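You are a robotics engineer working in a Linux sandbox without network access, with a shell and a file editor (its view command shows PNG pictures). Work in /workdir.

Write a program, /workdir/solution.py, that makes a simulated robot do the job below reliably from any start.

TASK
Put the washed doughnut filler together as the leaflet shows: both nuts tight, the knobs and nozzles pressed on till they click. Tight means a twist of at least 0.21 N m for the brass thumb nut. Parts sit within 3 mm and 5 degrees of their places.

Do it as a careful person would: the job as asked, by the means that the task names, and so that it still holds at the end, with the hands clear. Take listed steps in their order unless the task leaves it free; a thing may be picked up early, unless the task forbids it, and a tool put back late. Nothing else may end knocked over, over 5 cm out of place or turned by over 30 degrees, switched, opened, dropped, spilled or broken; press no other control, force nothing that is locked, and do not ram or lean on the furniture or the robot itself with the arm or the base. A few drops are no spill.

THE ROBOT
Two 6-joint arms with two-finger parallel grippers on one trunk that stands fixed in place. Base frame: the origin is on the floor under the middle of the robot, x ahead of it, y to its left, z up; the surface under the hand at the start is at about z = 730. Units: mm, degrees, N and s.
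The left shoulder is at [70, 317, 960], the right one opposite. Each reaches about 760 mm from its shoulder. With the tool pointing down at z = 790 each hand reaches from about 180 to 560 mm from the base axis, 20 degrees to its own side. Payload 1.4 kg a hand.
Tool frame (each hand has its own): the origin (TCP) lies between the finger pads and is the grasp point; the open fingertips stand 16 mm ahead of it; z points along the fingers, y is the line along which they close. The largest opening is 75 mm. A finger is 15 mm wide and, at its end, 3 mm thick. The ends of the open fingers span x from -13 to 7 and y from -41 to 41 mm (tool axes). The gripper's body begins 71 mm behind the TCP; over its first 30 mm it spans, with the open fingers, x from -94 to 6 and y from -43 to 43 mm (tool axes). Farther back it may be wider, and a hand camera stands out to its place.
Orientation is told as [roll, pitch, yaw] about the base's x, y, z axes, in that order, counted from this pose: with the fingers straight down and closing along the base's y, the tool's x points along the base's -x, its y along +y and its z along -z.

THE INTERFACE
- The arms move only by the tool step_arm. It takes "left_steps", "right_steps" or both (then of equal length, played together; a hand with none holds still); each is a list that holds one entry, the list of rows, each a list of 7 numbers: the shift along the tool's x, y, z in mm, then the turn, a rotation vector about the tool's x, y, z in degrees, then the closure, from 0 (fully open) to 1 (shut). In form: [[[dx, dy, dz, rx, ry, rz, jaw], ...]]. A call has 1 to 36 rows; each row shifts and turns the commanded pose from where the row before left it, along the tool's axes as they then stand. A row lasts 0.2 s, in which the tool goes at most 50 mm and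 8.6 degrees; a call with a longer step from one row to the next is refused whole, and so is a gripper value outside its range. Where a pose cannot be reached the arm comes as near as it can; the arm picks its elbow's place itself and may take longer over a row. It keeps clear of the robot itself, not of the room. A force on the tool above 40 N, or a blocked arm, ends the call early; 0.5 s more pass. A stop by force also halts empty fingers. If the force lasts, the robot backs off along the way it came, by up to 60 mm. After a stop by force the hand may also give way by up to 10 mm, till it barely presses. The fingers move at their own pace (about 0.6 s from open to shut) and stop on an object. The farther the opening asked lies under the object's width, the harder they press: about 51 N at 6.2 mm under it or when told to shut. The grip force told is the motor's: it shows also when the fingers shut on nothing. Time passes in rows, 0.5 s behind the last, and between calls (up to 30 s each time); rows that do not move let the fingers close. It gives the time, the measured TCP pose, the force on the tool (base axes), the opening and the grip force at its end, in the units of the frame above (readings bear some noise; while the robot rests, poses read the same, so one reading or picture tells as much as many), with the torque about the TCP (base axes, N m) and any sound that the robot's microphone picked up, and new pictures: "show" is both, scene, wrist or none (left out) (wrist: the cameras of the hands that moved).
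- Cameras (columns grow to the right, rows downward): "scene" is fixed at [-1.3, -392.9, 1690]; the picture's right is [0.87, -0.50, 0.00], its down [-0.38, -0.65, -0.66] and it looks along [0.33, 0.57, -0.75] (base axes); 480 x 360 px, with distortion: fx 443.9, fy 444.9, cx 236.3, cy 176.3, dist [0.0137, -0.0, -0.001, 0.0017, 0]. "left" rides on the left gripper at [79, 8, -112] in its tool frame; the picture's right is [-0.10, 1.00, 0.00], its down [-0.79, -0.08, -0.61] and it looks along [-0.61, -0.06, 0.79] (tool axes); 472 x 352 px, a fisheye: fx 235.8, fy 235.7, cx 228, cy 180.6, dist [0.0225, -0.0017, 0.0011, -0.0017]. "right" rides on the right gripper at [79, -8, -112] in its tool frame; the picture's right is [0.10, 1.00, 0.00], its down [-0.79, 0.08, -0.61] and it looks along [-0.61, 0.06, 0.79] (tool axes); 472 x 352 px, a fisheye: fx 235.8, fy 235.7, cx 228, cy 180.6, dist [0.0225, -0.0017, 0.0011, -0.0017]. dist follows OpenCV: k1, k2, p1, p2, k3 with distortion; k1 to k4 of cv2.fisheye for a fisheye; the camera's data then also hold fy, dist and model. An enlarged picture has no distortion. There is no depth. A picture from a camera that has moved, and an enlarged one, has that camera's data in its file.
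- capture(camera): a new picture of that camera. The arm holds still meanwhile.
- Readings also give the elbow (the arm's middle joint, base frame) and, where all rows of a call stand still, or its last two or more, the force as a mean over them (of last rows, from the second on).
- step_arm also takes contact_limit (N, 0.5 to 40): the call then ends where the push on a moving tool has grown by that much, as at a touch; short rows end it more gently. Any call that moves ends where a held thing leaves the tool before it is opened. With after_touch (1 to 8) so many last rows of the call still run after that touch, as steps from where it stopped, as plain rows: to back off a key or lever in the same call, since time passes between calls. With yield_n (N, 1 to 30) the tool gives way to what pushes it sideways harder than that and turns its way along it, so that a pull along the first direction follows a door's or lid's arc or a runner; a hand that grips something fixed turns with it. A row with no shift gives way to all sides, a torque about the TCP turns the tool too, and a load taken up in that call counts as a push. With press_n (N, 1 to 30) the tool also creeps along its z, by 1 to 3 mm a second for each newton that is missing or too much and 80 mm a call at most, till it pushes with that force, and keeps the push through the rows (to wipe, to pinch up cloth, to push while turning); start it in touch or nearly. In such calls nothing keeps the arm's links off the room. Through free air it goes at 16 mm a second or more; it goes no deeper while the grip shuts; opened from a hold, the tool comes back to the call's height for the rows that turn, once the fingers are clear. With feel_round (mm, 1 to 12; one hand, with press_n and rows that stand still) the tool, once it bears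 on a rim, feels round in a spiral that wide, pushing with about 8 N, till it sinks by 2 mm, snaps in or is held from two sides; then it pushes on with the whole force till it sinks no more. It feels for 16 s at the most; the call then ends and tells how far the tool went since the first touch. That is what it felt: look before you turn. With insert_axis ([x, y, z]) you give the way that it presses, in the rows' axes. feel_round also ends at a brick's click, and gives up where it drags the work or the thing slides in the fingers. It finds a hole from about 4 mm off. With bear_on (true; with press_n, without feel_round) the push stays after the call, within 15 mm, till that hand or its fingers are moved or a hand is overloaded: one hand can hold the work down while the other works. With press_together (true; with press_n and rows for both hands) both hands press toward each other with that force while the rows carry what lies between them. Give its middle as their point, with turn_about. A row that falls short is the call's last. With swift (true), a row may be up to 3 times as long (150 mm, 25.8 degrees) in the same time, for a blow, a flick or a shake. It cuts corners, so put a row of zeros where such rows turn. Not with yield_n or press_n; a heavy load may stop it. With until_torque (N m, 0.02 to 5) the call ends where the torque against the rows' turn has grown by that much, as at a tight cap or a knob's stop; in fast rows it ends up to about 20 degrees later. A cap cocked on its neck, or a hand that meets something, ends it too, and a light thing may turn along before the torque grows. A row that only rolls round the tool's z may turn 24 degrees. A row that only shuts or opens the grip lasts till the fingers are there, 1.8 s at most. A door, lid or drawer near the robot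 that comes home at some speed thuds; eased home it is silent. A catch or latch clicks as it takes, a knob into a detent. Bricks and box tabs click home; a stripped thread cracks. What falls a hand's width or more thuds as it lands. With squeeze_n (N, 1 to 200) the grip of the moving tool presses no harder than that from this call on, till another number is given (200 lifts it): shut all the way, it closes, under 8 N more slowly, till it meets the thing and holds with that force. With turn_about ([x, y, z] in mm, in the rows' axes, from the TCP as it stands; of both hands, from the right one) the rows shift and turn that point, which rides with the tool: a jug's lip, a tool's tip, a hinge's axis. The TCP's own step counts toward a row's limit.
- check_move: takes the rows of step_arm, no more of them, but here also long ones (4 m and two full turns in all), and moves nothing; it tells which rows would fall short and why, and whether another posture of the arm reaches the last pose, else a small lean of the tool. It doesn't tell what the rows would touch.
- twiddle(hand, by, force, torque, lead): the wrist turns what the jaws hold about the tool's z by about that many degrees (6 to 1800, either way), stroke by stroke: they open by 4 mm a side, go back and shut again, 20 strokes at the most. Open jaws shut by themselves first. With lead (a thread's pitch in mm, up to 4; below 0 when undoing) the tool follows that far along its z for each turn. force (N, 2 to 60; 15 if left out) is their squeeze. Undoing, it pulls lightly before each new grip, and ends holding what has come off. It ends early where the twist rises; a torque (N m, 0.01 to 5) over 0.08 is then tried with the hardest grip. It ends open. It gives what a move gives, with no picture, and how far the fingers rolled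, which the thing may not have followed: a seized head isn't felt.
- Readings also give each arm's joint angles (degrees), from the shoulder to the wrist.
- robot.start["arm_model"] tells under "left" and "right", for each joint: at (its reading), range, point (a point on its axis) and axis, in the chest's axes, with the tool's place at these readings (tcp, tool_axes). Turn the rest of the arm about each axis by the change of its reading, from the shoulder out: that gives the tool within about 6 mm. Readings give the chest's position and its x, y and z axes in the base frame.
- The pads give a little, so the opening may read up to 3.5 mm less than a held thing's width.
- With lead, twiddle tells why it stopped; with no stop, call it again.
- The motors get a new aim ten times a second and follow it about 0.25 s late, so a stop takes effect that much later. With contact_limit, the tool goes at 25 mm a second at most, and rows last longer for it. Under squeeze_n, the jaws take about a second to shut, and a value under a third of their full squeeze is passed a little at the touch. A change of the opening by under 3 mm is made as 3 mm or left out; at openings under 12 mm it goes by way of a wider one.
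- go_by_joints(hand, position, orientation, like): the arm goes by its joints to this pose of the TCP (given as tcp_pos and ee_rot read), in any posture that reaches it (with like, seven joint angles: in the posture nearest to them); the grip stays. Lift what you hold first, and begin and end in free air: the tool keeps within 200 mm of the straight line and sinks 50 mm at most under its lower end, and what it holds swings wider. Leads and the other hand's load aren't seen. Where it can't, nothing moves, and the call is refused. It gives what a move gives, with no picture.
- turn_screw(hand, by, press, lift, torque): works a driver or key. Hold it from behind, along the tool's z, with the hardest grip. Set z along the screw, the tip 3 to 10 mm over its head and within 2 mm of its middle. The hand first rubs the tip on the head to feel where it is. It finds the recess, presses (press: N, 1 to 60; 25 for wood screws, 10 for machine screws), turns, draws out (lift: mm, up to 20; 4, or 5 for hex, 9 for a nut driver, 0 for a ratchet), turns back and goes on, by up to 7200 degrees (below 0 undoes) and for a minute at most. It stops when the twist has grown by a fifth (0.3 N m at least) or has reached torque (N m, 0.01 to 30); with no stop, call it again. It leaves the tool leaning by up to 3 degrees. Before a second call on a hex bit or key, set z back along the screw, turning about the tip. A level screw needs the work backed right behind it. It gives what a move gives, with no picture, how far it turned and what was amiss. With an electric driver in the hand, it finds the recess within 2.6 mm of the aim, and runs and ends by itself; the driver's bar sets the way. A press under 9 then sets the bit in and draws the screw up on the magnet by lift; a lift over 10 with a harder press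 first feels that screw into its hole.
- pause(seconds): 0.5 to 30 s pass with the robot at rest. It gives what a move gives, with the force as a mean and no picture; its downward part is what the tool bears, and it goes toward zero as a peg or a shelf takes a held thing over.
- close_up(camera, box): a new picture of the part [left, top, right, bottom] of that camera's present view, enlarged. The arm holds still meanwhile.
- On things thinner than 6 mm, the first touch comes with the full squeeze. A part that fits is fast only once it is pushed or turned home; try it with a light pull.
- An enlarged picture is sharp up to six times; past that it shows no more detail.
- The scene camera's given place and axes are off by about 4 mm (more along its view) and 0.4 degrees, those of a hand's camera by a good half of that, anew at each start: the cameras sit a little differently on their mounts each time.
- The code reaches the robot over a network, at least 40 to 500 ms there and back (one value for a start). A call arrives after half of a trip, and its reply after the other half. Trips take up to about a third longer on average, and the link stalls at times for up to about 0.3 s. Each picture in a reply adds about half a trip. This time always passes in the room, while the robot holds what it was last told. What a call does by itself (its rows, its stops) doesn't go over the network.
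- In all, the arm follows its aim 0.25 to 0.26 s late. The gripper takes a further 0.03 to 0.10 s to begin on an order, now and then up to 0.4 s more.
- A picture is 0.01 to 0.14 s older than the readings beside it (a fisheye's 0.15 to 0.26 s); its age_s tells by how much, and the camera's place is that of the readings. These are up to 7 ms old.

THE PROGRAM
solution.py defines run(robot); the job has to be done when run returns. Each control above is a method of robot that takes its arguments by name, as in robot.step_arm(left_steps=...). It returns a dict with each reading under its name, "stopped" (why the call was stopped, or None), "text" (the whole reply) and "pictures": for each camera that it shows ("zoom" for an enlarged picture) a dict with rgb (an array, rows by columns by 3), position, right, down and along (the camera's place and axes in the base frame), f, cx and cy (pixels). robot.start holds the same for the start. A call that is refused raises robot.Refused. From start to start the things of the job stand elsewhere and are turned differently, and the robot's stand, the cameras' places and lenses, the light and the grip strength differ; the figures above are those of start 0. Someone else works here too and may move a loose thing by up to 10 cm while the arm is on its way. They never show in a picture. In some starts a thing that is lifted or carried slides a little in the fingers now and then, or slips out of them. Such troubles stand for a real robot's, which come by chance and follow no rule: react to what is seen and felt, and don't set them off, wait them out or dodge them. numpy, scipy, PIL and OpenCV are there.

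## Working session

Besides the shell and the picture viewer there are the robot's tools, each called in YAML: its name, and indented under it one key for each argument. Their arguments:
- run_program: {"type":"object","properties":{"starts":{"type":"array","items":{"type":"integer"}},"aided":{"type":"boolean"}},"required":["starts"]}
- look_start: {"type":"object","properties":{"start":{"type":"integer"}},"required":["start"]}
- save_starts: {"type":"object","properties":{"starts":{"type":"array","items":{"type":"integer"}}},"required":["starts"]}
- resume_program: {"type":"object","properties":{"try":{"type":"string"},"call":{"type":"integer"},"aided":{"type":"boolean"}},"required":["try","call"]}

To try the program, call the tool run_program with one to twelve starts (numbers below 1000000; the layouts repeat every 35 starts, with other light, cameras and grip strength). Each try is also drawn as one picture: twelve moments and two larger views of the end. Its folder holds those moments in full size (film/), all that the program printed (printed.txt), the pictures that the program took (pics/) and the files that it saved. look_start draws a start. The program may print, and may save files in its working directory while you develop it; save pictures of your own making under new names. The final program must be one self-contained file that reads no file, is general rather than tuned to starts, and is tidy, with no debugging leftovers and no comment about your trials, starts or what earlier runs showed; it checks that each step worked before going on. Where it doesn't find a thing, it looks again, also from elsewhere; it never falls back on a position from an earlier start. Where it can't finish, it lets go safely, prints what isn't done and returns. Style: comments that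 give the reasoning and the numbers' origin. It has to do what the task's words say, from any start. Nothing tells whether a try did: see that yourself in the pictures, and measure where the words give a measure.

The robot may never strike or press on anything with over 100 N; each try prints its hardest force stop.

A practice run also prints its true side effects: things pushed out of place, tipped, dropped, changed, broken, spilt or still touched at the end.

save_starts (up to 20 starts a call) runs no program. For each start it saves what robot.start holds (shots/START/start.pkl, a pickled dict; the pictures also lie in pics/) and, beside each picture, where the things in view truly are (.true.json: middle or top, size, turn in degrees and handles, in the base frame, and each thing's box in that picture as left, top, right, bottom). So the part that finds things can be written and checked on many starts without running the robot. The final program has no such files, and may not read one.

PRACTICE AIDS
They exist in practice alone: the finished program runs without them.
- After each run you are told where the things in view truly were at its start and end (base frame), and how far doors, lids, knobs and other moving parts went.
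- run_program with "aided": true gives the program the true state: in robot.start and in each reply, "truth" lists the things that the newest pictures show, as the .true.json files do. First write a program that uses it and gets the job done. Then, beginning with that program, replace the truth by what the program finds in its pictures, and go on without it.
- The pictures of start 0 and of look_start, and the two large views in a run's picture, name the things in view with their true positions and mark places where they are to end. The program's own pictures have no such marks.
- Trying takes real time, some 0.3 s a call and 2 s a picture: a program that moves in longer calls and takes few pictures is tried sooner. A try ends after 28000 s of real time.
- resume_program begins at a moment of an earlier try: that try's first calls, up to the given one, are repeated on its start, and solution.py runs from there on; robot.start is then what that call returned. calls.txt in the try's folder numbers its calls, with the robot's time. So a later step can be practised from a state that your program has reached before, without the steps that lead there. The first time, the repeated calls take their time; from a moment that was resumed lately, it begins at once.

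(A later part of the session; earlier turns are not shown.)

```bash
cd /workdir && ls && ls src && wc -l src/*.py solution.py && diff -rq src tmp/src_055; cmp solution.py tmp/solution_056.py && echo same
```

```text
dev
lg
pics
runs
shots
solution.py
src
src_old1
start0
tmp
tools.py
a_math.py
b_shape.py
c_parts.py
d_view.py
e_scene.py
f_arm.py
g_search.py
h_grasp.py
i_bench.py
j_hands.py
k_job.py
    99 src/a_math.py
   149 src/b_shape.py
   194 src/c_parts.py
   147 src/d_view.py
   174 src/e_scene.py
   431 src/f_arm.py
   250 src/g_search.py
    68 src/h_grasp.py
   299 src/i_bench.py
   249 src/j_hands.py
   429 src/k_job.py
  2436 solution.py
  4925 total
Files src/f_arm.py and tmp/src_055/f_arm.py differ
same
```

```bash
cd /workdir && cat src/f_arm.py
```

```text
# ---------------------------------------------------------------------------------------------
# An arm
# ---------------------------------------------------------------------------------------------
DOWN = np.diag([-1.0, 1, -1, 1])    # the tool with its fingers straight down
BACK_OFF = 45.0                     # the hand comes and goes along its fingers by this much
CLEAR, GRAZING = 0.8, -0.7          # the room that the fingers should have, and will do if nothing else helps
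# From robot.start["arm_model"]: the way to each joint, its axis, and the way on to the TCP.
LINKS = shift([(0, 0, 0), (20, 0, 0), (0, 0, 264), (245, 0, 60), (0, 0, -74), (0, 0, 0)])
AXES = np.array([Z, Y, Y, Y, X, Z])
FLANGE = shift((-44, 0, -166.3)) @ DOWN
# The joints' ranges, counted from those links, less 4 degrees for the readings' errors.
LOWEST, HIGHEST = np.array([[-140, -84, -62, -174, -84, -114], [140, 114, 81, -6, 84, 114]])
# The joints are springs (N m a degree, from the force readings), and stick till their aim leads
# by the angles of FRICTION. Sideways the tool gives some 5 mm for a newton, so it is pushed by
# leading each joint's aim by just the angle that the wanted force takes.
STIFFNESS = np.radians([80, 80, 80, 10, 10, 10])
FRICTION = np.array([0.18, 0.38, 0.28, 0.33, 0.16, 0.2])
LEVERS = np.array([6, 7, 6, 3, 3, 1.5])    # about how far the hand moves for a degree of each joint
# A finger from its tip backward: z, how far it reaches toward -x, and how thick it is.
FINGER = np.array([(16, -8.5, 2.8), (11, -12.5, 3.7), (6, -16, 4.5), (0, -20.5, 5.5), (-7, -27, 6.7),
                   (-15, -34, 8.7), (-25, -43, 13), (-36, -56, 18), (-49, -85, 22), (-62, -92, 22)])


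def finger_shape(side):
    """The outline that a finger shows its camera; y counts from the finger's inner face."""
    shape = Shape(2.5)
    inner = [(3, 0.15, 16), (-8, 0.15, 16), (-19, 0.15, 1.5), (-42, 1.6, -24.5)]
    outer = [(4.5, 2.8, 16), (5, 7.6, -12.5), (4.2, 17.3, -37)]
    for corners in np.array(inner) * [1, side, 1], np.array(outer) * [1, side, 1]:
        for a, b in zip(corners, corners[1:]):
            shape.line(a, b)
    shape.line((3.7, 0.5 * side, 16), (3.7, 2.3 * side, 16))
    return shape


def hand_spheres():
    """Spheres (x, y, z, radius) that cover the hand, each with the side to which it opens."""
    rows = []
    for z in (14.6, 10.5, 6, 1, -5, -12, -21, -32, -44, -57):
        far, thick = (np.interp(-z, -FINGER[:, 0], FINGER[:, i]) for i in (1, 2))
        r = thick / 2
        rows += [(x, side * r, z, r, side) for side in (1, -1)
                 for x in np.linspace(far + r, 5 - r, 3 if z > 0 else 4)]
    rows += [(x, side * y, z, 2, side) for x, z in ((-85, -48), (-93, -55), (-93, -63))    # the fingers' heels
             for y in (2, 20) for side in (1, -1)]
    # Farther from the fingertips the pose is less sure, so these are 3 mm larger than the parts.
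    rows += [(x, side * 24, -74, 3, side) for x in (-94, -44, 6) for side in (1, -1)]      # carriers
    rows += [(*corner, 3, 0) for corner in lattice((-94, 6), (-43, 43), (-71, -101))]      # palm
    rows += [(*middle, 23, 0) for middle in lattice((-75, -44, -13), (-24, 24), [-89])]
    rows += [(-44, 0, -125, 34, 0), (-44, 0, -166, 37, 0), (-85, 0, -120, 22, 0)]          # motors
    rows += [(85, y, -123, 21, 0) for y in (-9, 9)] + [(x, 0, -112, 14, 0) for x in (20, 48)]    # camera
    rows += [(x, y, z, 4, 0) for x, z in ((88, -102), (101, -128), (69, -119)) for y in (-26, 26)]
    return np.array(rows)


HAND = hand_spheres()
# The corners of camera, fingers and palm that the robot keeps off its own stand.
CORNERS = np.array([(x, y, z) for x, z in ((88, -102), (94, -115), (101, -128), (75, -148)) for y in (26, -10)]
                   + [(x, side * y, z) for side in (1, -1) for x, y, z in
                      ((6, 20, 16), (6, 25, -14), (6, 42, -55), (6, 43, -100), (-92, 42, -52))], float)
# Spheres that cover the arm's long links, and the motor that stands out ahead of the wrist.
UPPER_ARM = np.array([(0, 0, z, 45.0) for z in (70, 140, 210, 280)])
FOREARM = np.array([(x, 0, 60.0, 45) for x in (65, 125, 185, 245)])
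WRIST = np.array([(45, 0, -30, 26), (55, 0, -74, 34), *[(82, 20 * y, 20 * z - 74, 15) for y, z, _ in circle(6)]])


def joints_of(poses, shoulder):
    """Joint angles for tool poses, as the motors would read them; NaN where out of reach."""
    wrist = apply(poses, np.array([[-44, 0, -166.3]]))[..., 0, :] - shoulder
    swivel = np.degrees(np.arctan2(wrist[..., 1], wrist[..., 0]))
    axes = turn(Z, -swivel) @ poses @ DOWN
    pitch = np.arctan2(axes[..., 0, 2], axes[..., 2, 2])
    out = norm(wrist[..., :2]) - 20 + 74 * np.sin(pitch)
    up = wrist[..., 2] + 74 * np.cos(pitch)
    forearm = np.hypot(245, 60)
    cosine = (out ** 2 + up ** 2 - 264 ** 2 - forearm ** 2) / (2 * 264 * forearm)
    bend = np.arccos(np.where(np.abs(cosine) < 1, cosine, np.nan))
    lean = np.arctan2(out, up) - np.arctan2(forearm * np.sin(bend), 264 + forearm * np.cos(bend))
    elbow = bend + np.arctan2(60, 245) - np.pi / 2
    angles = [lean, elbow, pitch - lean - elbow, np.arcsin(np.clip(-axes[..., 1, 2], -1, 1)),
              np.arctan2(axes[..., 1, 0], axes[..., 1, 1])]
    return np.stack([swivel, *np.degrees(angles)], -1)


def leeway(joints):
    """How far the joint nearest to its limit is from it; below 0 where out of reach."""
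    return np.nan_to_num(np.minimum(joints - LOWEST, HIGHEST - joints).min(-1), nan=-90)


def tool_at(arm, azimuth, radius, height, tilt, yaw=0.0):
    """A pose told round the arm's shoulder: tilt leans the fingertips away from it."""
    place = shift(np.stack(np.broadcast_arrays(radius, 0, height), -1))
    return shift(arm.shoulder * [1, 1, 0]) @ turn(Z, azimuth) @ place @ turn(Y, -tilt) @ turn(Z, yaw) @ DOWN


class Mishap(Exception):
    """A step did not go as meant."""


class Arm:
    # What is left of the readings' error once the joints' offsets are known. It changes over
    # some 100 mm of travel.
    WOBBLE = (0.7, 0.7, 0.7, 0.17, 0.17, 0.17)

    def __init__(self, robot, scene, side):
        self.robot, self.scene, self.side = robot, scene, side
        self.shoulder = np.array([60.0, 300 if side == "left" else -300, 960])
        # Each joint reads up to a few degrees wrong, and the whole arm sags a little.
        self.foot = scene.add(None, np.eye(4), (2, 2, 1, 0.7, 0.7, 0))
        self.foot.motion = shift(self.shoulder)
        self.links = []
        for axis in AXES:
            doubt = np.concatenate([[0.6] * 3, 0.25 + 1.4 * axis])
            self.links.append(scene.add(([self.foot] + self.links)[-1], np.eye(4), doubt))
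        self.flange = scene.add(self.links[-1], np.eye(4), (2.5, 2.5, 2.5, 0.3, 0.3, 1.5))
        self.flange.motion = FLANGE
        self.hand = scene.add(self.flange, np.eye(4), self.WOBBLE)
        self.fingers = [Frame(self.hand, np.eye(4), None, finger_shape(side)) for side in (1, -1)]
        self.reading, self.jaw, self.load, self.clicks = None, 0.0, None, 0
        self.read(robot.start)
        self.aims, self.bias = self.joints, np.zeros(6)
        picture = robot.start["pictures"][side]
        self.camera = scene.add(self.hand, inverse(self.reading) @ camera_of(picture), (2, 2, 2, 0.25, 0.25, 0.25))
        self.lens = View(picture, self.camera)    # to tell what a pose would show
        self.white, self.other, self.chance = None, None, np.random.default_rng(0)
        self.snags = np.zeros((0, 6))    # joint readings that the arm has failed to get to
        self.margin = CLEAR              # the least room for the fingers round a part

    def read(self, reply):
        """Take in a reply's readings."""
        self.reply, before = reply, self.reading
        self.reading = shift(reply[self.side + "_tcp_pos"])
        angles = Rotation.from_euler("xyz", reply[self.side + "_ee_rot"], degrees=True)
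        self.reading[:3, :3] = angles.as_matrix() @ DOWN[:3, :3]
        self.joints = joints_of(self.reading, self.shoulder)
        self.opening = reply[self.side + "_grip_width"]
        for link, motion in zip(self.links, LINKS @ turn(AXES, self.joints)):
            link.motion = motion
        for finger, side in zip(self.fingers, (1, -1)):
            finger.motion = shift(side * self.opening / 2 * Y)
        if before is not None:
            travel = norm(twist_between(before, self.reading, place_of(before)) * [1, 1, 1, 3, 3, 3])
            self.scene.fade(self.hand, np.exp(-travel / 150), self.WOBBLE)

    def chain(self, joints, true=True):
        """The poses of the six links and of the tool at these joint readings."""
        pose, poses = (self.foot.pose if true else self.foot.motion), []
        for i, link in enumerate(self.links):
            pose = pose @ LINKS[i] @ turn(AXES[i], joints[..., i]) @ (link.local if true else np.eye(4))
            poses.append(pose)
        return poses + [pose @ FLANGE @ (self.flange.local @ self.hand.local if true else np.eye(4))]

    def blinds(self, open_fingers=False):
        """The corners of the hand's parts that stand in its camera's view."""
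        wide = self.opening / 2 + 20
        pieces = [np.vstack([lattice((-60, 7), (-wide, 0, wide), [-56]), lattice((-60, 15), (-45, 45), (-75, -130))])]
        if not open_fingers:
            corners = np.array([(x, y, z) for z, far, thick in FINGER for x in (far, 5) for y in (0, thick)])
            pieces += [(corners + self.opening / 2 * Y) * [1, side, 1] for side in (1, -1)]
        return [apply(self.hand.pose, piece) for piece in pieces]

    def view(self, picture):
        if self.white is None:   # the first picture, over the bench, shows how the camera sits on the hand
            view = View(picture, self.camera, self.blinds(True))
            self.scene.fit(self.fingers, [view], 8, 10, self.scene.first_guess(self.fingers, view))
            self.white = view.white
        return View(picture, self.camera, self.blinds(), self.white)

    def screens(self):
        """Boxes that cover the arm, as it stands in the fixed camera's view."""
        shape = Shape()
        for (front, _, _), (back, far, thick) in zip(FINGER, [*FINGER[1:-1], (-78, -94, 27)]):
            for side in 1, -1:
                faces = side * (self.opening / 2 + np.array([-1, thick + 2]))
                shape.box((far - 2, 7), sorted(faces), (back, front + 2))
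        covers = zip([self.hand, *self.links[1:4]], (HAND[HAND[:, 3] > 13], UPPER_ARM, FOREARM, WRIST), (3, 15, 15, 8))
        return shape.solids_at(self.hand.pose) + [(frame.pose @ shift(sphere[:3]), np.full(3, sphere[3] + more), False)
                                                  for frame, spheres, more in covers for sphere in spheres]

    def readings_for(self, poses):
        """The joint readings at which the tool truly has these poses."""
        joints = joints_of(poses, self.shoulder)
        for _ in range(2):
            joints = np.where(np.isnan(joints).any(-1, keepdims=True), (LOWEST + HIGHEST) / 2, joints)
            miss = inverse(self.chain(joints)[-1]) @ self.chain(joints, False)[-1]
            joints = joints_of(poses @ miss, self.shoulder)
        return joints

    def spare(self, joints):
        """The leeway in degrees, or the mm left to the stand less 4, whichever is less."""
        links = self.chain(np.nan_to_num(joints), False)
        corners = gap(STAND.solids, apply(links[-1], CORNERS * [1, np.sign(self.shoulder[1]), 1]))
        wrist = gap(STAND.solids, np.stack([place_of(links[3]), place_of(links[4])], -2), 80) - 45
        # A joint's stop goes by its true angle, the robot's own limit by its reading.
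        offsets = (turn_of(np.array([link.local for link in self.links])) * AXES).sum(1)
        return np.min([leeway(joints), leeway(joints + offsets), corners.min(-1) - 4, wrist.min(-1) - 4], 0)

    def first_free(self, poses):
        """The first of these poses that the arm has reach and room for, or else the best of them."""
        joints = self.readings_for(poses)
        room = self.gaps(np.nan_to_num(joints), self.opening, self.scene.solids([self.load])).min(1)
        return poses[np.argmax(np.minimum(self.spare(joints), room).clip(max=1))]

    def gaps(self, joints, opening, solids, loaded=False):
        """How far each sphere of the arm, and each point of its load, is from the solids."""
        links = self.chain(joints)
        hand = HAND[:, :3] + np.multiply.outer(np.divide(opening, 2), HAND[:, 4:] * Y)
        gaps = [gap(solids, apply(links[-1], hand), 57) - HAND[:, 3]]
        gaps += [gap(solids, apply(link, spheres[:, :3]), 65) - spheres[:, 3]
                 for link, spheres in ((links[2], FOREARM), (links[3], WRIST))]
        if loaded and self.load:
            gaps.append(gap(solids + STAND.solids, apply(links[-1] @ self.load.local, self.load.shape.hull), 22) - 2)
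        return np.concatenate(gaps, -1)

    def call(self, control, **arguments):
        try:
            reply = getattr(self.robot, control)(**arguments)
        except self.robot.Refused as refusal:
            raise Mishap(f"a move was refused: {refusal}") from None
        self.read(reply)
        self.clicks += "snap" in str(reply.get("heard"))
        return reply

    def relax(self):
        """Command the pose that the arm has. That ends any push, and makes the command known."""
        self.aims, reply = self.joints, self.reply
        self.call("go_by_joints", hand=self.side, position=list(reply[self.side + "_tcp_pos"]),
                  orientation=list(reply[self.side + "_ee_rot"]))

    def play(self, aims, **options):
        """Command these joint angles, one row for each set."""
        poses = self.chain(np.array([self.aims, *aims]), False)[-1]
        steps = inverse(poses[:-1]) @ poses[1:]
        rows = np.column_stack([place_of(steps), turn_of(steps), [self.jaw] * len(steps)])
        self.aims = aims[-1]
        for first in range(0, len(rows), 36):
            options[self.side + "_steps"] = [rows[first:first + 36].tolist()]
            reply = self.call("step_arm", **options)
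            stopped = reply["stopped"] or ("out of reach" in reply["text"] and "the arm fell short")
            if stopped:
                self.relax()
            if self.load and self.opening < min(self.load.gripped - 3, 0.75 * self.load.gripped):
                part, self.load = self.load, None
                part.has_fallen = True
                self.scene.lose(part)
                if self.opening > 2:    # it has sunk onto something, and they have shut on a thinner piece of it
                    self.back_off(part.grasp.opening)
                raise Mishap(f"the {part.kind.name} slipped out of the fingers")
            if stopped:
                raise Mishap(stopped)

    def grip(self, opening, squeeze=200):
        self.jaw = float(np.clip(1 - opening / 75, 0, 1))
        self.play([self.aims], squeeze_n=squeeze)

    def held(self):
        """The grasp on the load, as it has turned out."""
        return Grasp(inverse(self.load.local), self.load.grasp.width, self.load.grasp.opening)

    def give(self, force, point, torque=0 * Z):
        """How far each joint's aim has to lead for a force at a point (N) and a torque (N m)."""
        links = np.array(self.chain(self.joints)[:6])
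        axes = (links[:, :3, :3] @ AXES[..., None])[..., 0]
        return (np.cross(axes, point - place_of(links)) @ force / 1000 + axes @ torque) / STIFFNESS

    def sag(self):
        """The lead that carries the arm's unbalanced weight and its load."""
        return self.bias + (self.give(self.load.kind.weight * Z, place_of(self.load.pose)) if self.load else 0)

    def steer(self, corners, pace, rest=1, **options):
        """Take the aims through these corners at `pace` mm a row, setting off and stopping gently."""
        aims = np.vstack([np.linspace(a, b, 40) for a, b in zip([self.aims, *corners], corners)])
        poses = self.chain(aims, False)[-1]
        steps = inverse(poses[:-1]) @ poses[1:]
        # A degree counts as 5 mm, which keeps a row under its limits of 50 mm and 8.6 degrees.
        way = np.cumsum([0, *np.maximum(norm(place_of(steps)), 5 * norm(turn_of(steps)))])
        count = np.arange(int(way[-1] / pace) + 3)
        speeds = np.minimum(np.minimum(count, count[::-1]) + 1, 3)
        marks = way[-1] * np.cumsum([*speeds, *[0] * rest]) / speeds.sum()
        self.play(np.transpose([np.interp(marks, way, angles) for angles in aims.T]), **options)

    def thrust(self, force, point):
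        """Push for a moment. Leading the arm that far for longer would be taken for a blocked arm."""
        rise = np.linspace(0, 1, 2 + int(norm(force) / 4))    # 4 N take up to 35 mm and 7.5 degrees
        self.play(self.aims + np.outer([*rise[1:], 1, 1, *rise[-2::-1]], self.give(force, point)))

    def follow(self, corners, pace, **options):
        """Go through these joint readings in free air. Each aim leads by the joint's friction."""
        corners, start, sag = np.array(corners), self.joints, self.sag()
        legs = np.diff([start, *corners], axis=0)
        lead, leads = (self.aims - start - sag).clip(-FRICTION / 2, FRICTION / 2), []
        for leg in legs:
            lead = np.where(np.abs(leg) > 0.1, FRICTION * np.tanh(leg / 0.25), lead)
            leads.append(lead)
        self.snags = np.vstack([self.snags, corners[-1]])    # till it has got there
        self.steer(corners + leads + sag, pace, **options)
        if np.abs(corners[-1] - self.joints).max() > 3:    # once more, from a command that is surely known
            self.relax()
            self.steer([corners[-1] + lead + sag], 12)
        miss = corners[-1] - self.joints
        if np.abs(miss).max() > 3:
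            self.relax()
            raise Mishap("the arm did not get where it was sent")
        self.bias, self.snags = (self.bias + 0.2 * miss.clip(-1, 1)).clip(-1.5, 1.5), self.snags[:-1]

    def glide(self, target, pace=12):
        """Go straight to a pose near by."""
        count = 1 + int(norm(place_of(target) - place_of(self.hand.pose)) / 15)
        joints = self.readings_for(between(self.hand.pose, target, np.linspace(0, 1, count + 1)[1:]))
        if self.spare(joints).min() < min(-6, self.spare(self.joints) - 1):
            raise Mishap("a pose is out of reach")
        self.follow(joints, pace)

    def settle(self, target, within, tries=4):
        """Glide to a pose, and again as long as the joints' friction leaves the tool off it."""
        for _ in range(tries):
            self.glide(target, 8)
            miss = twist_between(self.hand.pose, target, place_of(target))
            note("settle", miss)
            if norm(miss[:3] * [1, 1, 0.6]) < within and norm(miss[3:]) < within:
                break

    def back_off(self, opening):
        """End any push, open the fingers, and draw them back."""
        self.steer([self.joints + self.sag()], 10, 0)
        self.grip(opening)
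        self.glide(self.first_free(self.hand.pose @ shift(np.outer((BACK_OFF, 35, 25), -Z))))

    def park(self):
        """Hold the hand high up and to its own side."""
        joints = joints_of(tool_at(self, 25 * np.sign(self.shoulder[1]), 260, 1000, 4), self.shoulder)
        if np.abs(joints - self.joints).max() > 4:
            self.find_way(joints)

    def travel(self, target):
        """Go to a pose far off. Only one arm is over the bench at a time, so the two never meet."""
        joints = self.readings_for(target)
        if self.spare(joints) < -4:
            raise Mishap("a pose is out of reach")
        self.other.park()
        self.find_way(joints)

    def peril(self, joints):
        """How bad a slip of the load would be at these joint readings: 0 where it would stay where it falls."""
        if not self.load:
            return 0 * joints[..., 0]
        poses = inverse(self.scene.anchor.pose) @ self.chain(joints)[-1] @ self.load.local
        fall, (x, y, _) = apply(poses, self.load.shape.hull)[..., 2].min(-1), np.moveaxis(place_of(poses), -1, 0)
        # 35 mm clear a small part that nobody has seen. What falls off the bench or into the hopper is lost.
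        return (fall - 35).clip(0) / 50 + (-150 - x).clip(0) / 20 + 5 * ((abs(x - 85) < 50) & (abs(y) < 100))

    def find_way(self, goal):
        """Go to joint readings by way of corners, which are bred at random till the way is short and clear.

        A load is also kept low and away from where it would be lost, which takes a third corner and more breeding.
        """
        ends, count = np.array([self.joints, goal]), 3 if self.load else 2
        solids, opening = self.scene.solids([self.load]), max(self.opening, 75 * (1 - self.jaw))

        def room(joints):
            return np.concatenate([self.gaps(joints, opening, solids, True), self.spare(joints)[..., None] + 10], -1)

        def judge(starts, stops, shares):
            """The cost of these legs, by how much they come too near to things, and the load's peril."""
            joints = starts[..., None, :] + shares[:, None] * (stops - starts)[..., None, :]
            gaps, from_ends = room(joints), norm((joints[..., None, :] - ends) * LEVERS)[..., None]
            # All should keep 18 mm off and must keep the least, but near an end no more than it does there.
            lack = ((at_ends + 0.15 * from_ends).min(-2).clip(max=18) - gaps).clip(0)
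            fault = ((at_ends + 0.02 * from_ends - slack).min(-2).clip(max=least) - gaps).clip(0).max(-1).sum(-1)
            lengths = norm((stops - starts) * LEVERS)
            return np.sum([lengths * (1 + (lack.max(-1) ** 2).mean(-1) / 4) + 300 * fault, fault,
                           lengths * self.peril(joints).mean(-1)], 2)

        # Leaning the shoulder back lifts the hand, and bending the elbow draws it in.
        lifts = [ends + (0, -lean, bend, lean - bend, 0, 0)
                 for lean, bend in ((0, 0), (8, 0), (18, 0), (30, 8), (42, 20), (8, -15))]
        lifts += [self.readings_for(shift(up * Z) @ self.chain(ends)[-1] @ shift(-back * Z))
                  for up, back in ((70, 0), (15, 70))]
        lifts = np.where(np.isnan(lifts).any(-1, keepdims=True), ends, lifts)
        at_ends, near_end = room(ends), np.linspace(0.2, 1, 10) ** 2
        between_corners = np.linspace(0, 1, 8 + int(norm((goal - self.joints) * LEVERS) / 25))
        # Out of a nook there is no wide way, so narrower ones are allowed by and by.
        for (least, slack), generation in itertools.product([(7, 1), (3, 2), (1, 3), (0, 5)], range(10 * count)):
            if not generation:
                corners = np.linspace(*np.swapaxes(lattice(lifts[:, 0], lifts[:, 1]), 0, 1), count, axis=1)
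            corners = corners.clip(LOWEST - 2, HIGHEST + 2)
            costs, faults, perils = (judge(ends, corners[:, [0, -1]], near_end)
                                     + judge(corners[:, :-1], corners[:, 1:], between_corners))
            best = (costs + perils).argmin()
            length = norm(np.diff([ends[0], *corners[best], ends[1]], axis=0) * LEVERS).sum()
            is_good = costs[best] < (1.3 + 0.3 * generation) * length + 30 and perils[best] < 0.2 * length
            if not faults[best] and (is_good or generation > 8 * count - 1):
                note("travel", generation + 20 * (7 - least), length, costs[best], perils[best])
                is_narrow = costs[best] > 2 * length + 30    # then it is taken at half the pace
                return self.follow([*corners[best], ends[1]], (28 if self.load else 38) / (1 + is_narrow))
            corners = np.concatenate([corners[[best]], self.offspring(corners[best])])
        raise Mishap("there is no clear way")

    def offspring(self, corners):
        """24 sets of corners near these, by 2 to 150 mm. With a load, every other one only shifts the tool."""
        sizes = np.geomspace(2, 150, 24)[:, None, None] * (self.chance.random((24, len(corners), 1)) < 1.4 / len(corners))
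        steps = sizes * self.chance.normal(size=(24, *corners.shape))
        turned = corners + steps / LEVERS
        shifted = joints_of(shift(steps[..., :3]) @ self.chain(corners, False)[-1], self.shoulder)
        return np.where(np.isfinite(shifted.sum(-1, keepdims=True)) & bool(self.load) & (np.arange(24) % 2 > 0)[:, None, None],
                        shifted, turned)


class Watcher:
    """The fixed camera. Enlarged, it shows from the side what a hand's camera sees only end on."""
    side, load = "scene", None
    # Things far apart are not known to fit together better than this, so each view is placed anew.
    WOBBLE = (2.5, 2.5, 2.5, 0, 0, 0)

    def __init__(self, robot, scene, arms):
        picture = robot.start["pictures"][self.side]
        self.robot, self.scene, self.arms, self.white = robot, scene, arms, None
        self.mount = scene.add(None, camera_of(picture), (5, 5, 5, 0.4, 0.4, 0.4))
        self.camera = scene.add(self.mount, np.eye(4), self.WOBBLE)
        self.lens = View(picture, self.camera)

    def screens(self):
        return STAND.solids + [box for arm in self.arms for box in arm.screens()]

    def view(self, picture):
        self.scene.fade(self.camera, 0, self.WOBBLE)
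        view = View(picture, self.camera, (), self.white, self.screens())
        self.white = view.white
        return view
```

```bash
cd /workdir && cat src/c_parts.py src/g_search.py
```

```text
# ---------------------------------------------------------------------------------------------
# The kit. Sizes are the parts' own, in mm, measured in pictures; where they lie is looked up.
# The body's and the trays' origins lie on the bench, x pointing away from the robot.
# ---------------------------------------------------------------------------------------------
BENCH = 730.0
ROW = (0.0, 55.0, -55.0)     # seats, spigots, holes and pockets all come at this pitch
STUDS = (102.0, -102.0)
CRADLES = ((-93.3, 74), (-93.3, 129), (41.7, 129))
# Colours, with the bench as a white of level 130: the shares of red, green and blue, how far
# these may stray, and the highest level. Steel mirrors what is round it, so its grey strays far.
GREY, BLACK = ((0.33, 0.33, 0.34), 0.13, 255), ((0.33, 0.33, 0.34), 0.06, 50)
RED, BRASS = ((0.68, 0.16, 0.16), 0.13, 255), ((0.53, 0.39, 0.08), 0.13, 255)


def body_shape():
    shape = Shape()
    shape.box((-32.8, 32.8), (-120.3, 120.3), (32, 75), [75], True)    # valve block
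    shape.line((-32.8, -120, 32), (-32.8, 120, 32))
    shape.box((-38.5, 121), (-130, 130), (0, 6.3), [6.3])              # foot
    shape.box((-26, 106), (-100, 100), (6, 32))                        # red plinth
    shape.box((30, 116), (-76, 76), (30, 110))                         # hopper
    shape.box((55, 119), (-82.7, 82.7), (100, 135.5), [135.5])
    for y in ROW:   # a barrel's seat, and the spigot in front of it
        shape.ring((0, y, 75), 19.2)
        shape.lathe([(11, 32.8, 11, 37), (5, 37, 5, 51)], [(11, 37), (3.7, 52.6)],
                    shift((0, y, 50.6)) @ turn(Y, -90))
    for y in STUDS:
        shape.lathe([(3.3, 75, 3.3, 136), (4, 136, 4, 151)], [(3.4, 152)], shift(y * Y))
    return shape


def deep_tray_shape():
    shape = Shape(7)
    shape.box((-85.2, 205.3), (-87.5, 87.5), (0, 20), [0.8, 20])
    for y in ROW:
        shape.ring((-60, y, 20), 6.9)
        shape.ring((75, y, 20), 20)
    return shape


def flat_tray_shape():
    shape = Shape(7)
    shape.box((-140, 140.5), (-86.2, 154.6), (0, 11.7), [0.8, 11.7])
    for x in (-30, 30):   # rails under the plate and the bar
        shape.box((x - 4, x + 4), (-85, 28), (11, 24))
    for x, y in CRADLES:   # a rib under each nozzle's tube
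        shape.box((x - 19, x - 11), (y - 9, y + 9), (11, 17))
    return shape


def leaflet_shape():
    """The leaflet on its stand, leaning back by 30 degrees: its outline and printed grid."""
    shape, lean = Shape(12), turn(Y, 30)
    shape.box((0, 20), (-214, 214), (0, 306), frame=lean)
    lines = [((-213, z), (213, z)) for z in (3, 100, 188, 276, 305)]
    lines += [((y, low), (y, 276)) for y, low in ((213, 3), (101.5, 12), (0, 100), (-101.5, 100), (-213, 3))]
    for ends in lines:
        shape.line(*apply(lean, np.array([(0, y, z) for y, z in ends])))
    return shape


def room_shape():
    """What stands round the body, which is bolted to the bench: bench, walls, the other kit."""
    shape = Shape(12)
    shape.box((-500, 500), (-1100, 560), (-300, 0))    # the hand is not to go under its level either
    shape.line((-225, -450, 0), (-225, 520, 0))
    shape.box((-800, 500), (525, 600), (-40, 800))
    shape.box((480, 530), (-1100, 560), (-40, 800))
    shape.box((-180, 400), (-1000, -465), (0, 25))
    shape.box((-150, 400), (-1000, -480), (0, 90))
    return shape


def stand_shape():
    """The robot's own stand, in the base frame: as large as check_move takes it to be."""
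    shape = Shape()
    shape.box((-150, 167), (-440, 440), (763, 860))
    shape.lathe([(35, 860, 35, 1700)])
    for y in (300, -300):
        shape.lathe([(50, 860, 50, 930), (70, 930, 70, 1030)], frame=shift((60, y, 0)))
    return shape


# The loose parts have their origin in their middle and their z upward as they are put on.
def ball_shape():
    shape = Shape()
    shape.radius = 9.5
    shape.lathe([(6.5, -6.5, 6.5, 6.5)])
    shape.cones = []
    return shape


def barrel_shape():
    """The wall mirrors the bench and hardly shows, so most samples go to the rim and the hole."""
    shape = Shape(5, 6)
    shape.lathe([(18, -30, 18, 30)])
    for r, z, count, face in (17.9, 29.4, 24, 0), (14.3, 29.6, 40, 1), (17.9, -29.4, 24, 0), (6.9, -30, 20, -1):
        shape.ring(z * Z, r, count=count, face=face)
    return shape


def nut_shape():
    shape = Shape(3)
    shape.lathe([(14.4, -3, 14.4, 8), (8, -8, 8, -3)], [(14.4, 8), (14.4, -3), (7.5, -8)])
    for side in 1, -1:
        shape.ring(8 * side * Z, 4.4, face=side)
    return shape


def piston_shape():
    shape = Shape(4)
    shape.lathe([(13.5, -59.5, 13.5, 36), (3.7, 36, 3.7, 58)], [(13.5, 36), (2.6, 59.5), (13.5, -58.5)])
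    return shape


def knob_shape():
    shape = Shape(3)
    shape.lathe([(10.8, -12.5, 10.8, 2), (11.8, 2, 11.8, 9), (12, 9, 8, 12.5)], [(10.8, -11.2), (11.8, 9)])
    shape.ring(-12.5 * Z, 4.2, face=-1)
    return shape


def nozzle_shape():
    shape = Shape(4)
    shape.lathe([(11, -35, 11, -13), (11, -13, 3.9, -5.2), (3.9, -5.2, 3.9, 27), (3.9, 27, 2.7, 35)],
                [(11, -34.7), (11, -19.2), (2.7, 35), (1.9, 35)])
    return shape


def tips_shape():
    shape = Shape()
    shape.lathe([(4, -3, 4, 3)])
    return shape


def slab_shape(width, length, holes):
    shape = Shape()
    shape.box((-width / 2, width / 2), (-length / 2, length / 2), (-6, 6), [-5.7, 5.7])
    for y, r in holes:
        shape.ring((0, y, 6), r, face=1)
    return shape


class Kind:
    """A sort of part: shape, colour, the poses that look the same, and the ways it can rest."""

    def __init__(self, name, shape, colour, size, weight, holds, is_round=True, lying=90):
        self.name, self.shape, self.colour, self.size = name, shape, colour, np.array(size, float)
        self.weight, self.is_round = weight, is_round     # in N
        self.holds = holds     # where along its length it may be gripped, its width there, and a cost
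        # How far it is lifted straight up: out of a holder, or just off the bench.
        self.lift = (10 if name in ("ball", "barrel", "nut") else 25) * Z
        self.spins = turn(Z, np.arange(0, 360, 15 if is_round else 180))
        # It rests upright, lying or, if it has no thin end, upside down.
        self.rests = [np.eye(4), turn(Y, lying), turn(X, 180)][:2 if size[2] > 2 * size[0] else 3]
        if shape.radius:    # a ball looks the same at any tilt
            tilts = turn(Y, [*range(-50, -30, 5), *range(-30, 31, 10), *range(35, 51, 5)])
            self.spins, self.rests = (self.spins[:, None] @ tilts).reshape(-1, 4, 4), self.rests[:1]

    def height(self, pose):
        """How far the part's middle is above its lowest point."""
        up = pose[2, :3]
        if not self.shape.cones:
            return self.shape.radius or np.abs(up) @ self.size / 2
        return (np.reshape([cone[1:] for cone in self.shape.cones], (-1, 2)) @ [norm(up[:2]), -up[2]]).max()


BODY, LEAFLET, ROOM, STAND = body_shape(), leaflet_shape(), room_shape(), stand_shape()
DEEP_TRAY, FLAT_TRAY = deep_tray_shape(), flat_tray_shape()
BALL = Kind("ball", ball_shape(), RED, (19, 19, 19), 0, [(0, 19, 0)])
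BARREL = Kind("barrel", barrel_shape(), GREY, (36, 36, 60), 1.8, [(16, 36, 0), (0, 36, 0.3), (-16, 36, 3)])
NUT = Kind("nut", nut_shape(), BRASS, (28, 28, 16), 0.6, [(2.5, 28, 0), (5, 28, 3), (0, 28, 3)])
PISTON = Kind("piston", piston_shape(), GREY, (27, 27, 119), 0.7, [(24, 27, 0), (0, 27, 1)])
KNOB = Kind("knob", knob_shape(), BLACK, (24, 24, 25), 0.1, [(3, 24, 0)])
NOZZLE = Kind("nozzle", nozzle_shape(), GREY, (22, 22, 70), 0.1,
              [(-22, 22, 0), (4, 7.8, 0.5), (24, 7.8, 1), (27, 7.8, 1.2), (30, 7.8, 2)],
              lying=99.8)    # on the bench it rests on its cup and its tip
PLATE = Kind("plate", slab_shape(50, 236, [(y, 14.4) for y in ROW] + [(y, 4.8) for y in STUDS]),
             GREY, (50, 236, 12), 2.5, [(0, 50, 0), (12, 50, 1), (-12, 50, 1)], False)
BAR = Kind("bar", slab_shape(26, 150, [(y, 4.8) for y in ROW]),
           RED, (26, 150, 12), 0.6, [(y, 26, abs(y) / 25) for y in (0, 14, -14, 52, -52)], False)
TIPS = Kind("fingertips", tips_shape(), GREY, (14, 14, 6), 0, [])    # the shut ones, as a thing to push with
# The radius of a ring that only a part's foot has: a hole, or a boss that may stand out by 5 mm.
MARKS = {BARREL: (6.9, [0]), NUT: (7.6, [0, 2.5, 5])}
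SMALL = BALL, NUT, KNOB
KINDS = [BALL, NUT, BAR, PLATE, PISTON, NOZZLE, KNOB, BARREL]    # the easiest to see come first

# What each tray is made to hold, and where.
DEEP_TRAY_HOLDS = ([(KNOB, shift((0, y, 32.5))) for y in ROW]
                   + [(PISTON, shift((165, y, 65.5))) for y in ROW])
FLAT_TRAY_HOLDS = ([(PLATE, shift((0, 0, 30)) @ turn(Z, 90)), (BAR, shift((0, -68, 30)) @ turn(Z, 90))]
                   + [(NOZZLE, shift((x, y, 20.3)) @ turn(Y, -90)) for x, y in CRADLES])


# ---------------------------------------------------------------------------------------------
# Finding things: outlines are tried all over the bench, and the best few are fitted.
# ---------------------------------------------------------------------------------------------
def visible_outline(group, eye, most, others=()):
    """Up to `most` edge samples that a group of (shape, pose) shows to the eye, past other solids."""
    points, tangents = (np.concatenate(a) for a in zip(*[shape.outline(pose, eye) for shape, pose in group]))
    own = [solid for shape, pose in group for solid in shape.solids_at(pose)]
    seen = np.flatnonzero(in_sight([*others, *own], points, eye))
    seen = seen[np.linspace(0, len(seen) - 1, min(most, len(seen))).astype(int)]
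    return points[seen], tangents[seen]


def peaks(scores, places, count, apart):
    """The indices of the best scores whose places are at least `apart` from each other."""
    scores, found = scores.copy(), []
    while len(found) < count and len(scores) and scores.max() > 0:
        found.append(np.argmax(scores))
        scores[norm(places - places[found[-1]]) < apart] = 0
    return found


def find_fixture(scene, views, frames, xs, ys, share=0.37):
    """Look for the body, a tray (with what it holds) or the leaflet, within these ranges."""
    for view in views:
        view.pose = view.camera.pose
    places = lattice(np.arange(*xs, 6), np.arange(*ys, 6), [BENCH])
    places = places[np.any([view.shows(places) for view in views], 0)]
    if not len(places):
        return
    middle, yaws, votes = places.mean(0), np.arange(-24, 25, 4), []
    for yaw in yaws:
        frames[0].local = shift(middle) @ turn(Z, yaw)
        group = [(frame.shape, frame.pose) for frame in frames]
        sums, counts = np.sum([view.votes(*visible_outline(group, view.eye, 160), places - middle, 3)
                               for view in views], 0)
        votes.append(sums / np.maximum(160, counts.max()))
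    votes, before, results = np.array(votes), scene.save(), []
    for i in peaks(votes.max(0) - 0.15, places, 3, 12):
        pose = shift(places[i]) @ turn(Z, yaws[votes[:, i].argmax()])
        scene.reset(frames[0], None, pose, (30, 30, 0.2, 0.05, 0.05, 6))
        tally = scene.fit(scene.things + frames, views, 8, 4)
        matched, expected = sum(tally[frame] for frame in frames)
        note("fixture", frames[0].pose, votes[:, i].max(), matched, expected)
        # A true match finds about half of its edges, a false one under a third.
        if matched > share * expected and expected > 0.3 * sum(len(frame.shape.edges) for frame in frames):
            results.append((matched, scene.save()))
        scene.restore(before)
    if results:
        scene.restore(max(results, key=lambda result: result[0])[1])
        scene.things += frames
    for view in views:
        view.pose = view.camera.pose


def floor_at(solids, places):
    """The height of what a part would rest on at these places: the highest level top."""
    floor = np.full(len(places), BENCH)
    for frame, half, is_round in solids:
        if not is_round and frame[2, 2] > 0.99 and half[2] < 100:
            over = (np.abs((places - place_of(frame)) @ frame[:3, :2]) < half[:2]).all(1)
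            floor[over] = np.maximum(floor[over], frame[2, 3] + half[2])
    return floor


def attitudes_of(kind):
    """The ways a part may lie, as (turn, whether it leans on something)."""
    ways = []
    for rest in kind.rests:
        upright = kind.is_round and abs(rest[2, 2]) > 0.5
        yaws = [0] if upright else range(0, 360 if kind is NOZZLE else 180, 15)
        ways += [(turn(Z, yaw) @ rest, False) for yaw in yaws]
    if kind.is_round and kind is not BALL:
        ways += [(turn(Z, yaw) @ turn(Y, tilt), True)
                 for tilt, step in ((25, 45), (63, 24)) for yaw in range(0, 360, step)]
    return ways


def guesses(kind, views, solids, places):
    """For each place, the level and the leaning pose that the views support best, with scores."""
    floor = floor_at(solids, places)
    middles = np.column_stack([places[:, :2], floor + kind.size.min() / 2 + 0.3 * np.ptp(kind.size)])
    room = gap(solids, middles, 12)
    seen = np.array([(room > 0.3 * kind.size.min()) & view.shows(middles) & (norm(middles - view.eye) < 620)
                     for view in views])
    for row, view in zip(seen, views):
        row[row] = in_sight(solids, middles[row], view.eye)
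    tints, busy = (np.sum(seen * values, 0) / np.maximum(seen.sum(0), 1) for values in (
        [view.tint(middles, kind.colour) for view in views], [view.busy(middles) for view in views]))
    wanted = (tints > (0.15 if kind.colour is GREY else 0.35)) & (busy > 0.04)
    raised = [solid for solid in solids if solid[1].max() < 400]
    by_a_prop = np.abs(gap(raised, places + 8 * Z)) < 0.4 * kind.size.max()
    scores, poses = np.zeros((2, len(places))), shift([places, places])
    tiles = (places[:, :2] // 80) @ [1000, 1]
    for tile in np.unique(tiles[wanted]):
        cells = np.flatnonzero(wanted & (tiles == tile))
        middle = middles[cells].mean(0)
        merit = [row[cells].mean() / norm(view.eye - middle) ** 2 for row, view in zip(seen, views)]
        chosen = [i for i in np.argsort(merit)[-4:] if merit[i]]
        for attitude, leans in attitudes_of(kind):
            if leans and not by_a_prop[cells].any():
                continue
            spots = np.column_stack([places[cells, :2], floor[cells] + kind.height(attitude)])
            if leans:   # its low end is then on the bench
                spots[:, 2] = BENCH + kind.height(attitude)
            total = np.zeros((2, len(cells)))
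            for i in chosen:
                outline = visible_outline([(kind.shape, shift(middle) @ attitude)], views[i].eye, 40)
                total += views[i].votes(*outline, spots - middle, 2) * seen[i, cells]
            score, row = total[0] / (total[1] + 20) * (by_a_prop[cells] | (not leans)), int(leans)
            better = score > scores[row, cells]
            scores[row, cells[better]], poses[row, cells[better]] = score[better], shift(spots[better]) @ attitude
    return scores, poses


def likeness(scene, part, views, all_round=False):
    """How well the views bear out a part, from 0 to 1: by its edges, and by its colour.

    Print and patterns match any outline in part, so what matches as well beside it counts less.
    Any two straight edges match the sides of a round part, so its rims have to match as well.
    They also match rims that are seen edge on, so a free-lying small part has to match `all_round`.
    """
    others, skin, tints = scene.solids([part]), apply(part.pose, part.shape.skin), [[0.0]]
    matched, expected = np.zeros(3), np.array([8.0, 8, 3])    # of all samples, the rims', and the worst direction's
    for view in views:
        mask = scene.samples(view, [part], others + part.shape.solids_at(part.pose))[0]
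        if mask.any():
            pixels, along, across = view.lines(*(a[mask] for a in part.shape.outline(part.pose, view.eye)))
            doubt = np.hypot(1.1, 0.45 * view.focal[0] / norm(view.eye - place_of(part.pose)))
            here, *beside = (view.edges_near((pixels + 5 * doubt * way[:2], along, across),
                                             np.full(len(pixels), doubt))[1] for way in (0 * X, *circle(5)))
            is_rim = np.flatnonzero(mask) < (len(part.shape.edges) or np.inf)
            facing = (circle(12)[:6, :2] @ across.T) ** 4
            weights = view.fresh[view.cell(pixels)] * np.array([np.ones(len(pixels)), is_rim, *facing])
            hits, counts = weights @ (here - 0.8 * np.mean(beside, 0)), weights.sum(1)
            rows = [0, 1, 2 + np.argmin(hits[2:] / (counts[2:] + 3))]
            matched, expected = matched + hits[rows], expected + counts[rows]
        tints.append(view.tint(skin[view.shows(skin) & in_sight(others, skin, view.eye)], part.kind.colour))
    shares = matched / expected * [1, 1.6, 2]
    return shares[:2 + all_round].min() * min(1, 0.2 + 1.5 * np.concatenate(tints).mean())


PLAIN = 0.17   # seen from close by, a part has a likeness of 0.25 or more, and an empty place under 0.1


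def can_rest(part, solids):
    """Whether a part is outside all solids and, if it is not level, has something to lean on."""
    hull = apply(part.pose, part.shape.hull)
    gaps, tilt = gap(solids, hull), angle(part.pose[:3, 2], Z)
    leans = part.kind is not BALL and abs((tilt + 45) % 90 - 45) > 13
    sunk = 7.5 if part.kind in SMALL else 5    # a small part fits into the trays' pockets, 5 mm deep
    return -sunk < gaps.min() < 6 and (not leans or gaps[hull[:, 2] > hull[:, 2].min() + 7].min() < 6)


# Doubts about a part: in its holder, somehow in a hole, askew in one, lying level, or leaning.
SEATED, SUNK, ASKEW = (0.7, 0.7, 0.3, 0.5, 0.5, 0.5), (1.5, 1.5, 3, 3, 3, 2), (3, 3, 3, 6, 6, 6)
LEVEL, LEANING = (3, 3, 1, 1, 1, 8), (4, 4, 4, 10, 10, 10)


def nearest(views, solids, point):
    """The five views that show a point best."""
    def coarseness(view):
        return (norm(view.eye - point) + 300 * (not in_sight(solids, point, view.eye))) / view.focal[0]
    return sorted((view for view in views if view.shows(point)), key=coarseness)[:5]


def settle(scene, part, pose, doubt, views, widest=3):
    """Fit a part from a guess at how it lies. Gives its likeness."""
    solids = scene.solids([part])
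    views = nearest(views, solids, place_of(pose))
    scene.set_down(part, pose, doubt)
    scene.fit([part], views, 6, widest)
    return likeness(scene, part, views, part.kind in SMALL) * (doubt in (SUNK, ASKEW) or can_rest(part, solids))


def likely_starts(scene, part, views, shifts, turns, count):
    """Of the poses in its parent that these shifts and turns give a part, those that the views support best."""
    turned, others = nudge(part.local, np.hstack([0 * turns, turns]), place_of(part.local)), scene.solids([part])
    votes = np.zeros((len(turns), 1)) - 0.2 * norm(shifts)    # along a line of sight, the least shift is to win
    for view in views:
        for i, local in enumerate(turned):
            outline = visible_outline([(part.shape, part.base @ local)], view.eye, 120, others + view.screens)
            votes[i] += view.votes(*outline, shifts @ part.base[:3, :3].T, 3 if view.fisheye is None else 2)[0]
    return [shift(shifts[i]) @ turned[votes[:, i].argmax()] for i in peaks(votes.max(0), shifts, count, 2)]


def refit(scene, part, doubt, views, shifts, turns=np.zeros((1, 3))):
    """Fit a part from where it is expected and from the likeliest other poses. Gives its likeness."""
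    before, expected, results = scene.save(), part.local, []
    enlarged = [view for view in views if view.fisheye is None]
    for local in [expected, *likely_starts(scene, part, enlarged, shifts, turns, 4)]:
        scene.reset(part, part.parent, local, doubt)
        samples = scene.fit([part], views, 6, 5)[part][1]
        # The farther from the expected pose, the better it has to match, the more so with few samples.
        moved = norm(twist_between(expected, part.local, place_of(expected)) * [1, 1, 1, 0.4, 0.4, 0.4])
        results.append((likeness(scene, part, views), moved * (0.006 + 0.5 / (samples + 10)), scene.save()))
        scene.restore(before)
    score, _, state = max(results, key=lambda result: result[0] - result[1])
    scene.restore(state)
    for view in views:
        view.pose = view.camera.pose
    note("refit", part, [r[0] for r in results] + [-likeness(scene, part, [view]) for view in enlarged], enlarged)
    return max(score, likeness(scene, part, [view for view in views if not view.screens]))


def blot(scene, part, views, point):
    """The middle of the space near a point that has a small part's colour in all views, if there is one."""
    solids, points = scene.solids([part]), point + lattice(*[range(-30, 31, 3)] * 3)
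    points = points[gap(solids, points, 5) > -3]
    votes = np.zeros(len(points))
    for view in nearest(views, solids, point):
        seen = view.shows(points) & in_sight(solids, points, view.eye)
        votes[seen] += np.where(view.tint(points[seen], part.kind.colour) > 0.4, 1, -np.inf)
    points = points[votes > 1]
    if len(points) * 3 ** 3 > 0.15 * part.kind.size.prod():    # a third of the part or more
        return np.median(points, 0)


def find_any_way(scene, part, views, middle, chance):
    """How a small part may lie whose middle is known to some 2 mm, as (likeness, pose, doubt)."""
    found = []
    for _ in range(5 if part.kind is BALL else 160):
        pose = shift(chance.normal(middle, 1.5)) @ turn(Z, chance.uniform(0, 360)) @ turn(Y, chance.uniform(0, 180))
        found.append((0.85 * settle(scene, part, pose, LEANING, views, 12), part.pose, LEANING))
    return sorted(found, key=lambda item: -item[0])[:5]


def find_near(scene, part, views, pose, doubt, chance):
    """How a part may lie that is only roughly at this pose, as (likeness, pose, doubt)."""
    scene.set_down(part, pose, doubt)
    # Turns that move the part's ends by some 14 mm, many of them about one axis alone.
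    turns = chance.normal(0, min(25, 1600 / part.kind.size.max()), (120, 3)) * (chance.random((120, 3)) < 0.6)
    shifts = lattice(*[range(-27, 28, 3) if doubt is ASKEW else range(-12, 13, 2)] * 2, (-10, -5, 0, 5))
    starts = likely_starts(scene, part, nearest(views, scene.solids([part]), place_of(pose))[:4], shifts, turns, 3)
    return [(0.85 * settle(scene, part, part.base @ local, doubt, views), part.pose, doubt) for local in starts]


def find_part(scene, part, views, places, tries):
    """Where such a part may lie, as (likeness, pose, doubt)."""
    scores, poses = guesses(part.kind, views, scene.solids([part]), places)
    apart, found = 0.7 * part.kind.size.min(), []
    for i in peaks(scores.max(0) - 0.1, places, tries, apart):
        near = np.flatnonzero(norm(places - places[i]) < apart)
        for row, doubt, credit in (0, LEVEL, 1), (1, LEANING, 0.85):   # a free fit flatters
            j = near[scores[row, near].argmax()]
            if scores[row, j] > 0.6 * scores[:, i].max():
                for pose in [poses[row, j], poses[row, j] @ turn(X, 180)][:len(part.kind.rests)]:
                    found.append((credit * settle(scene, part, pose, doubt, views), part.pose, doubt))
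    return found
```

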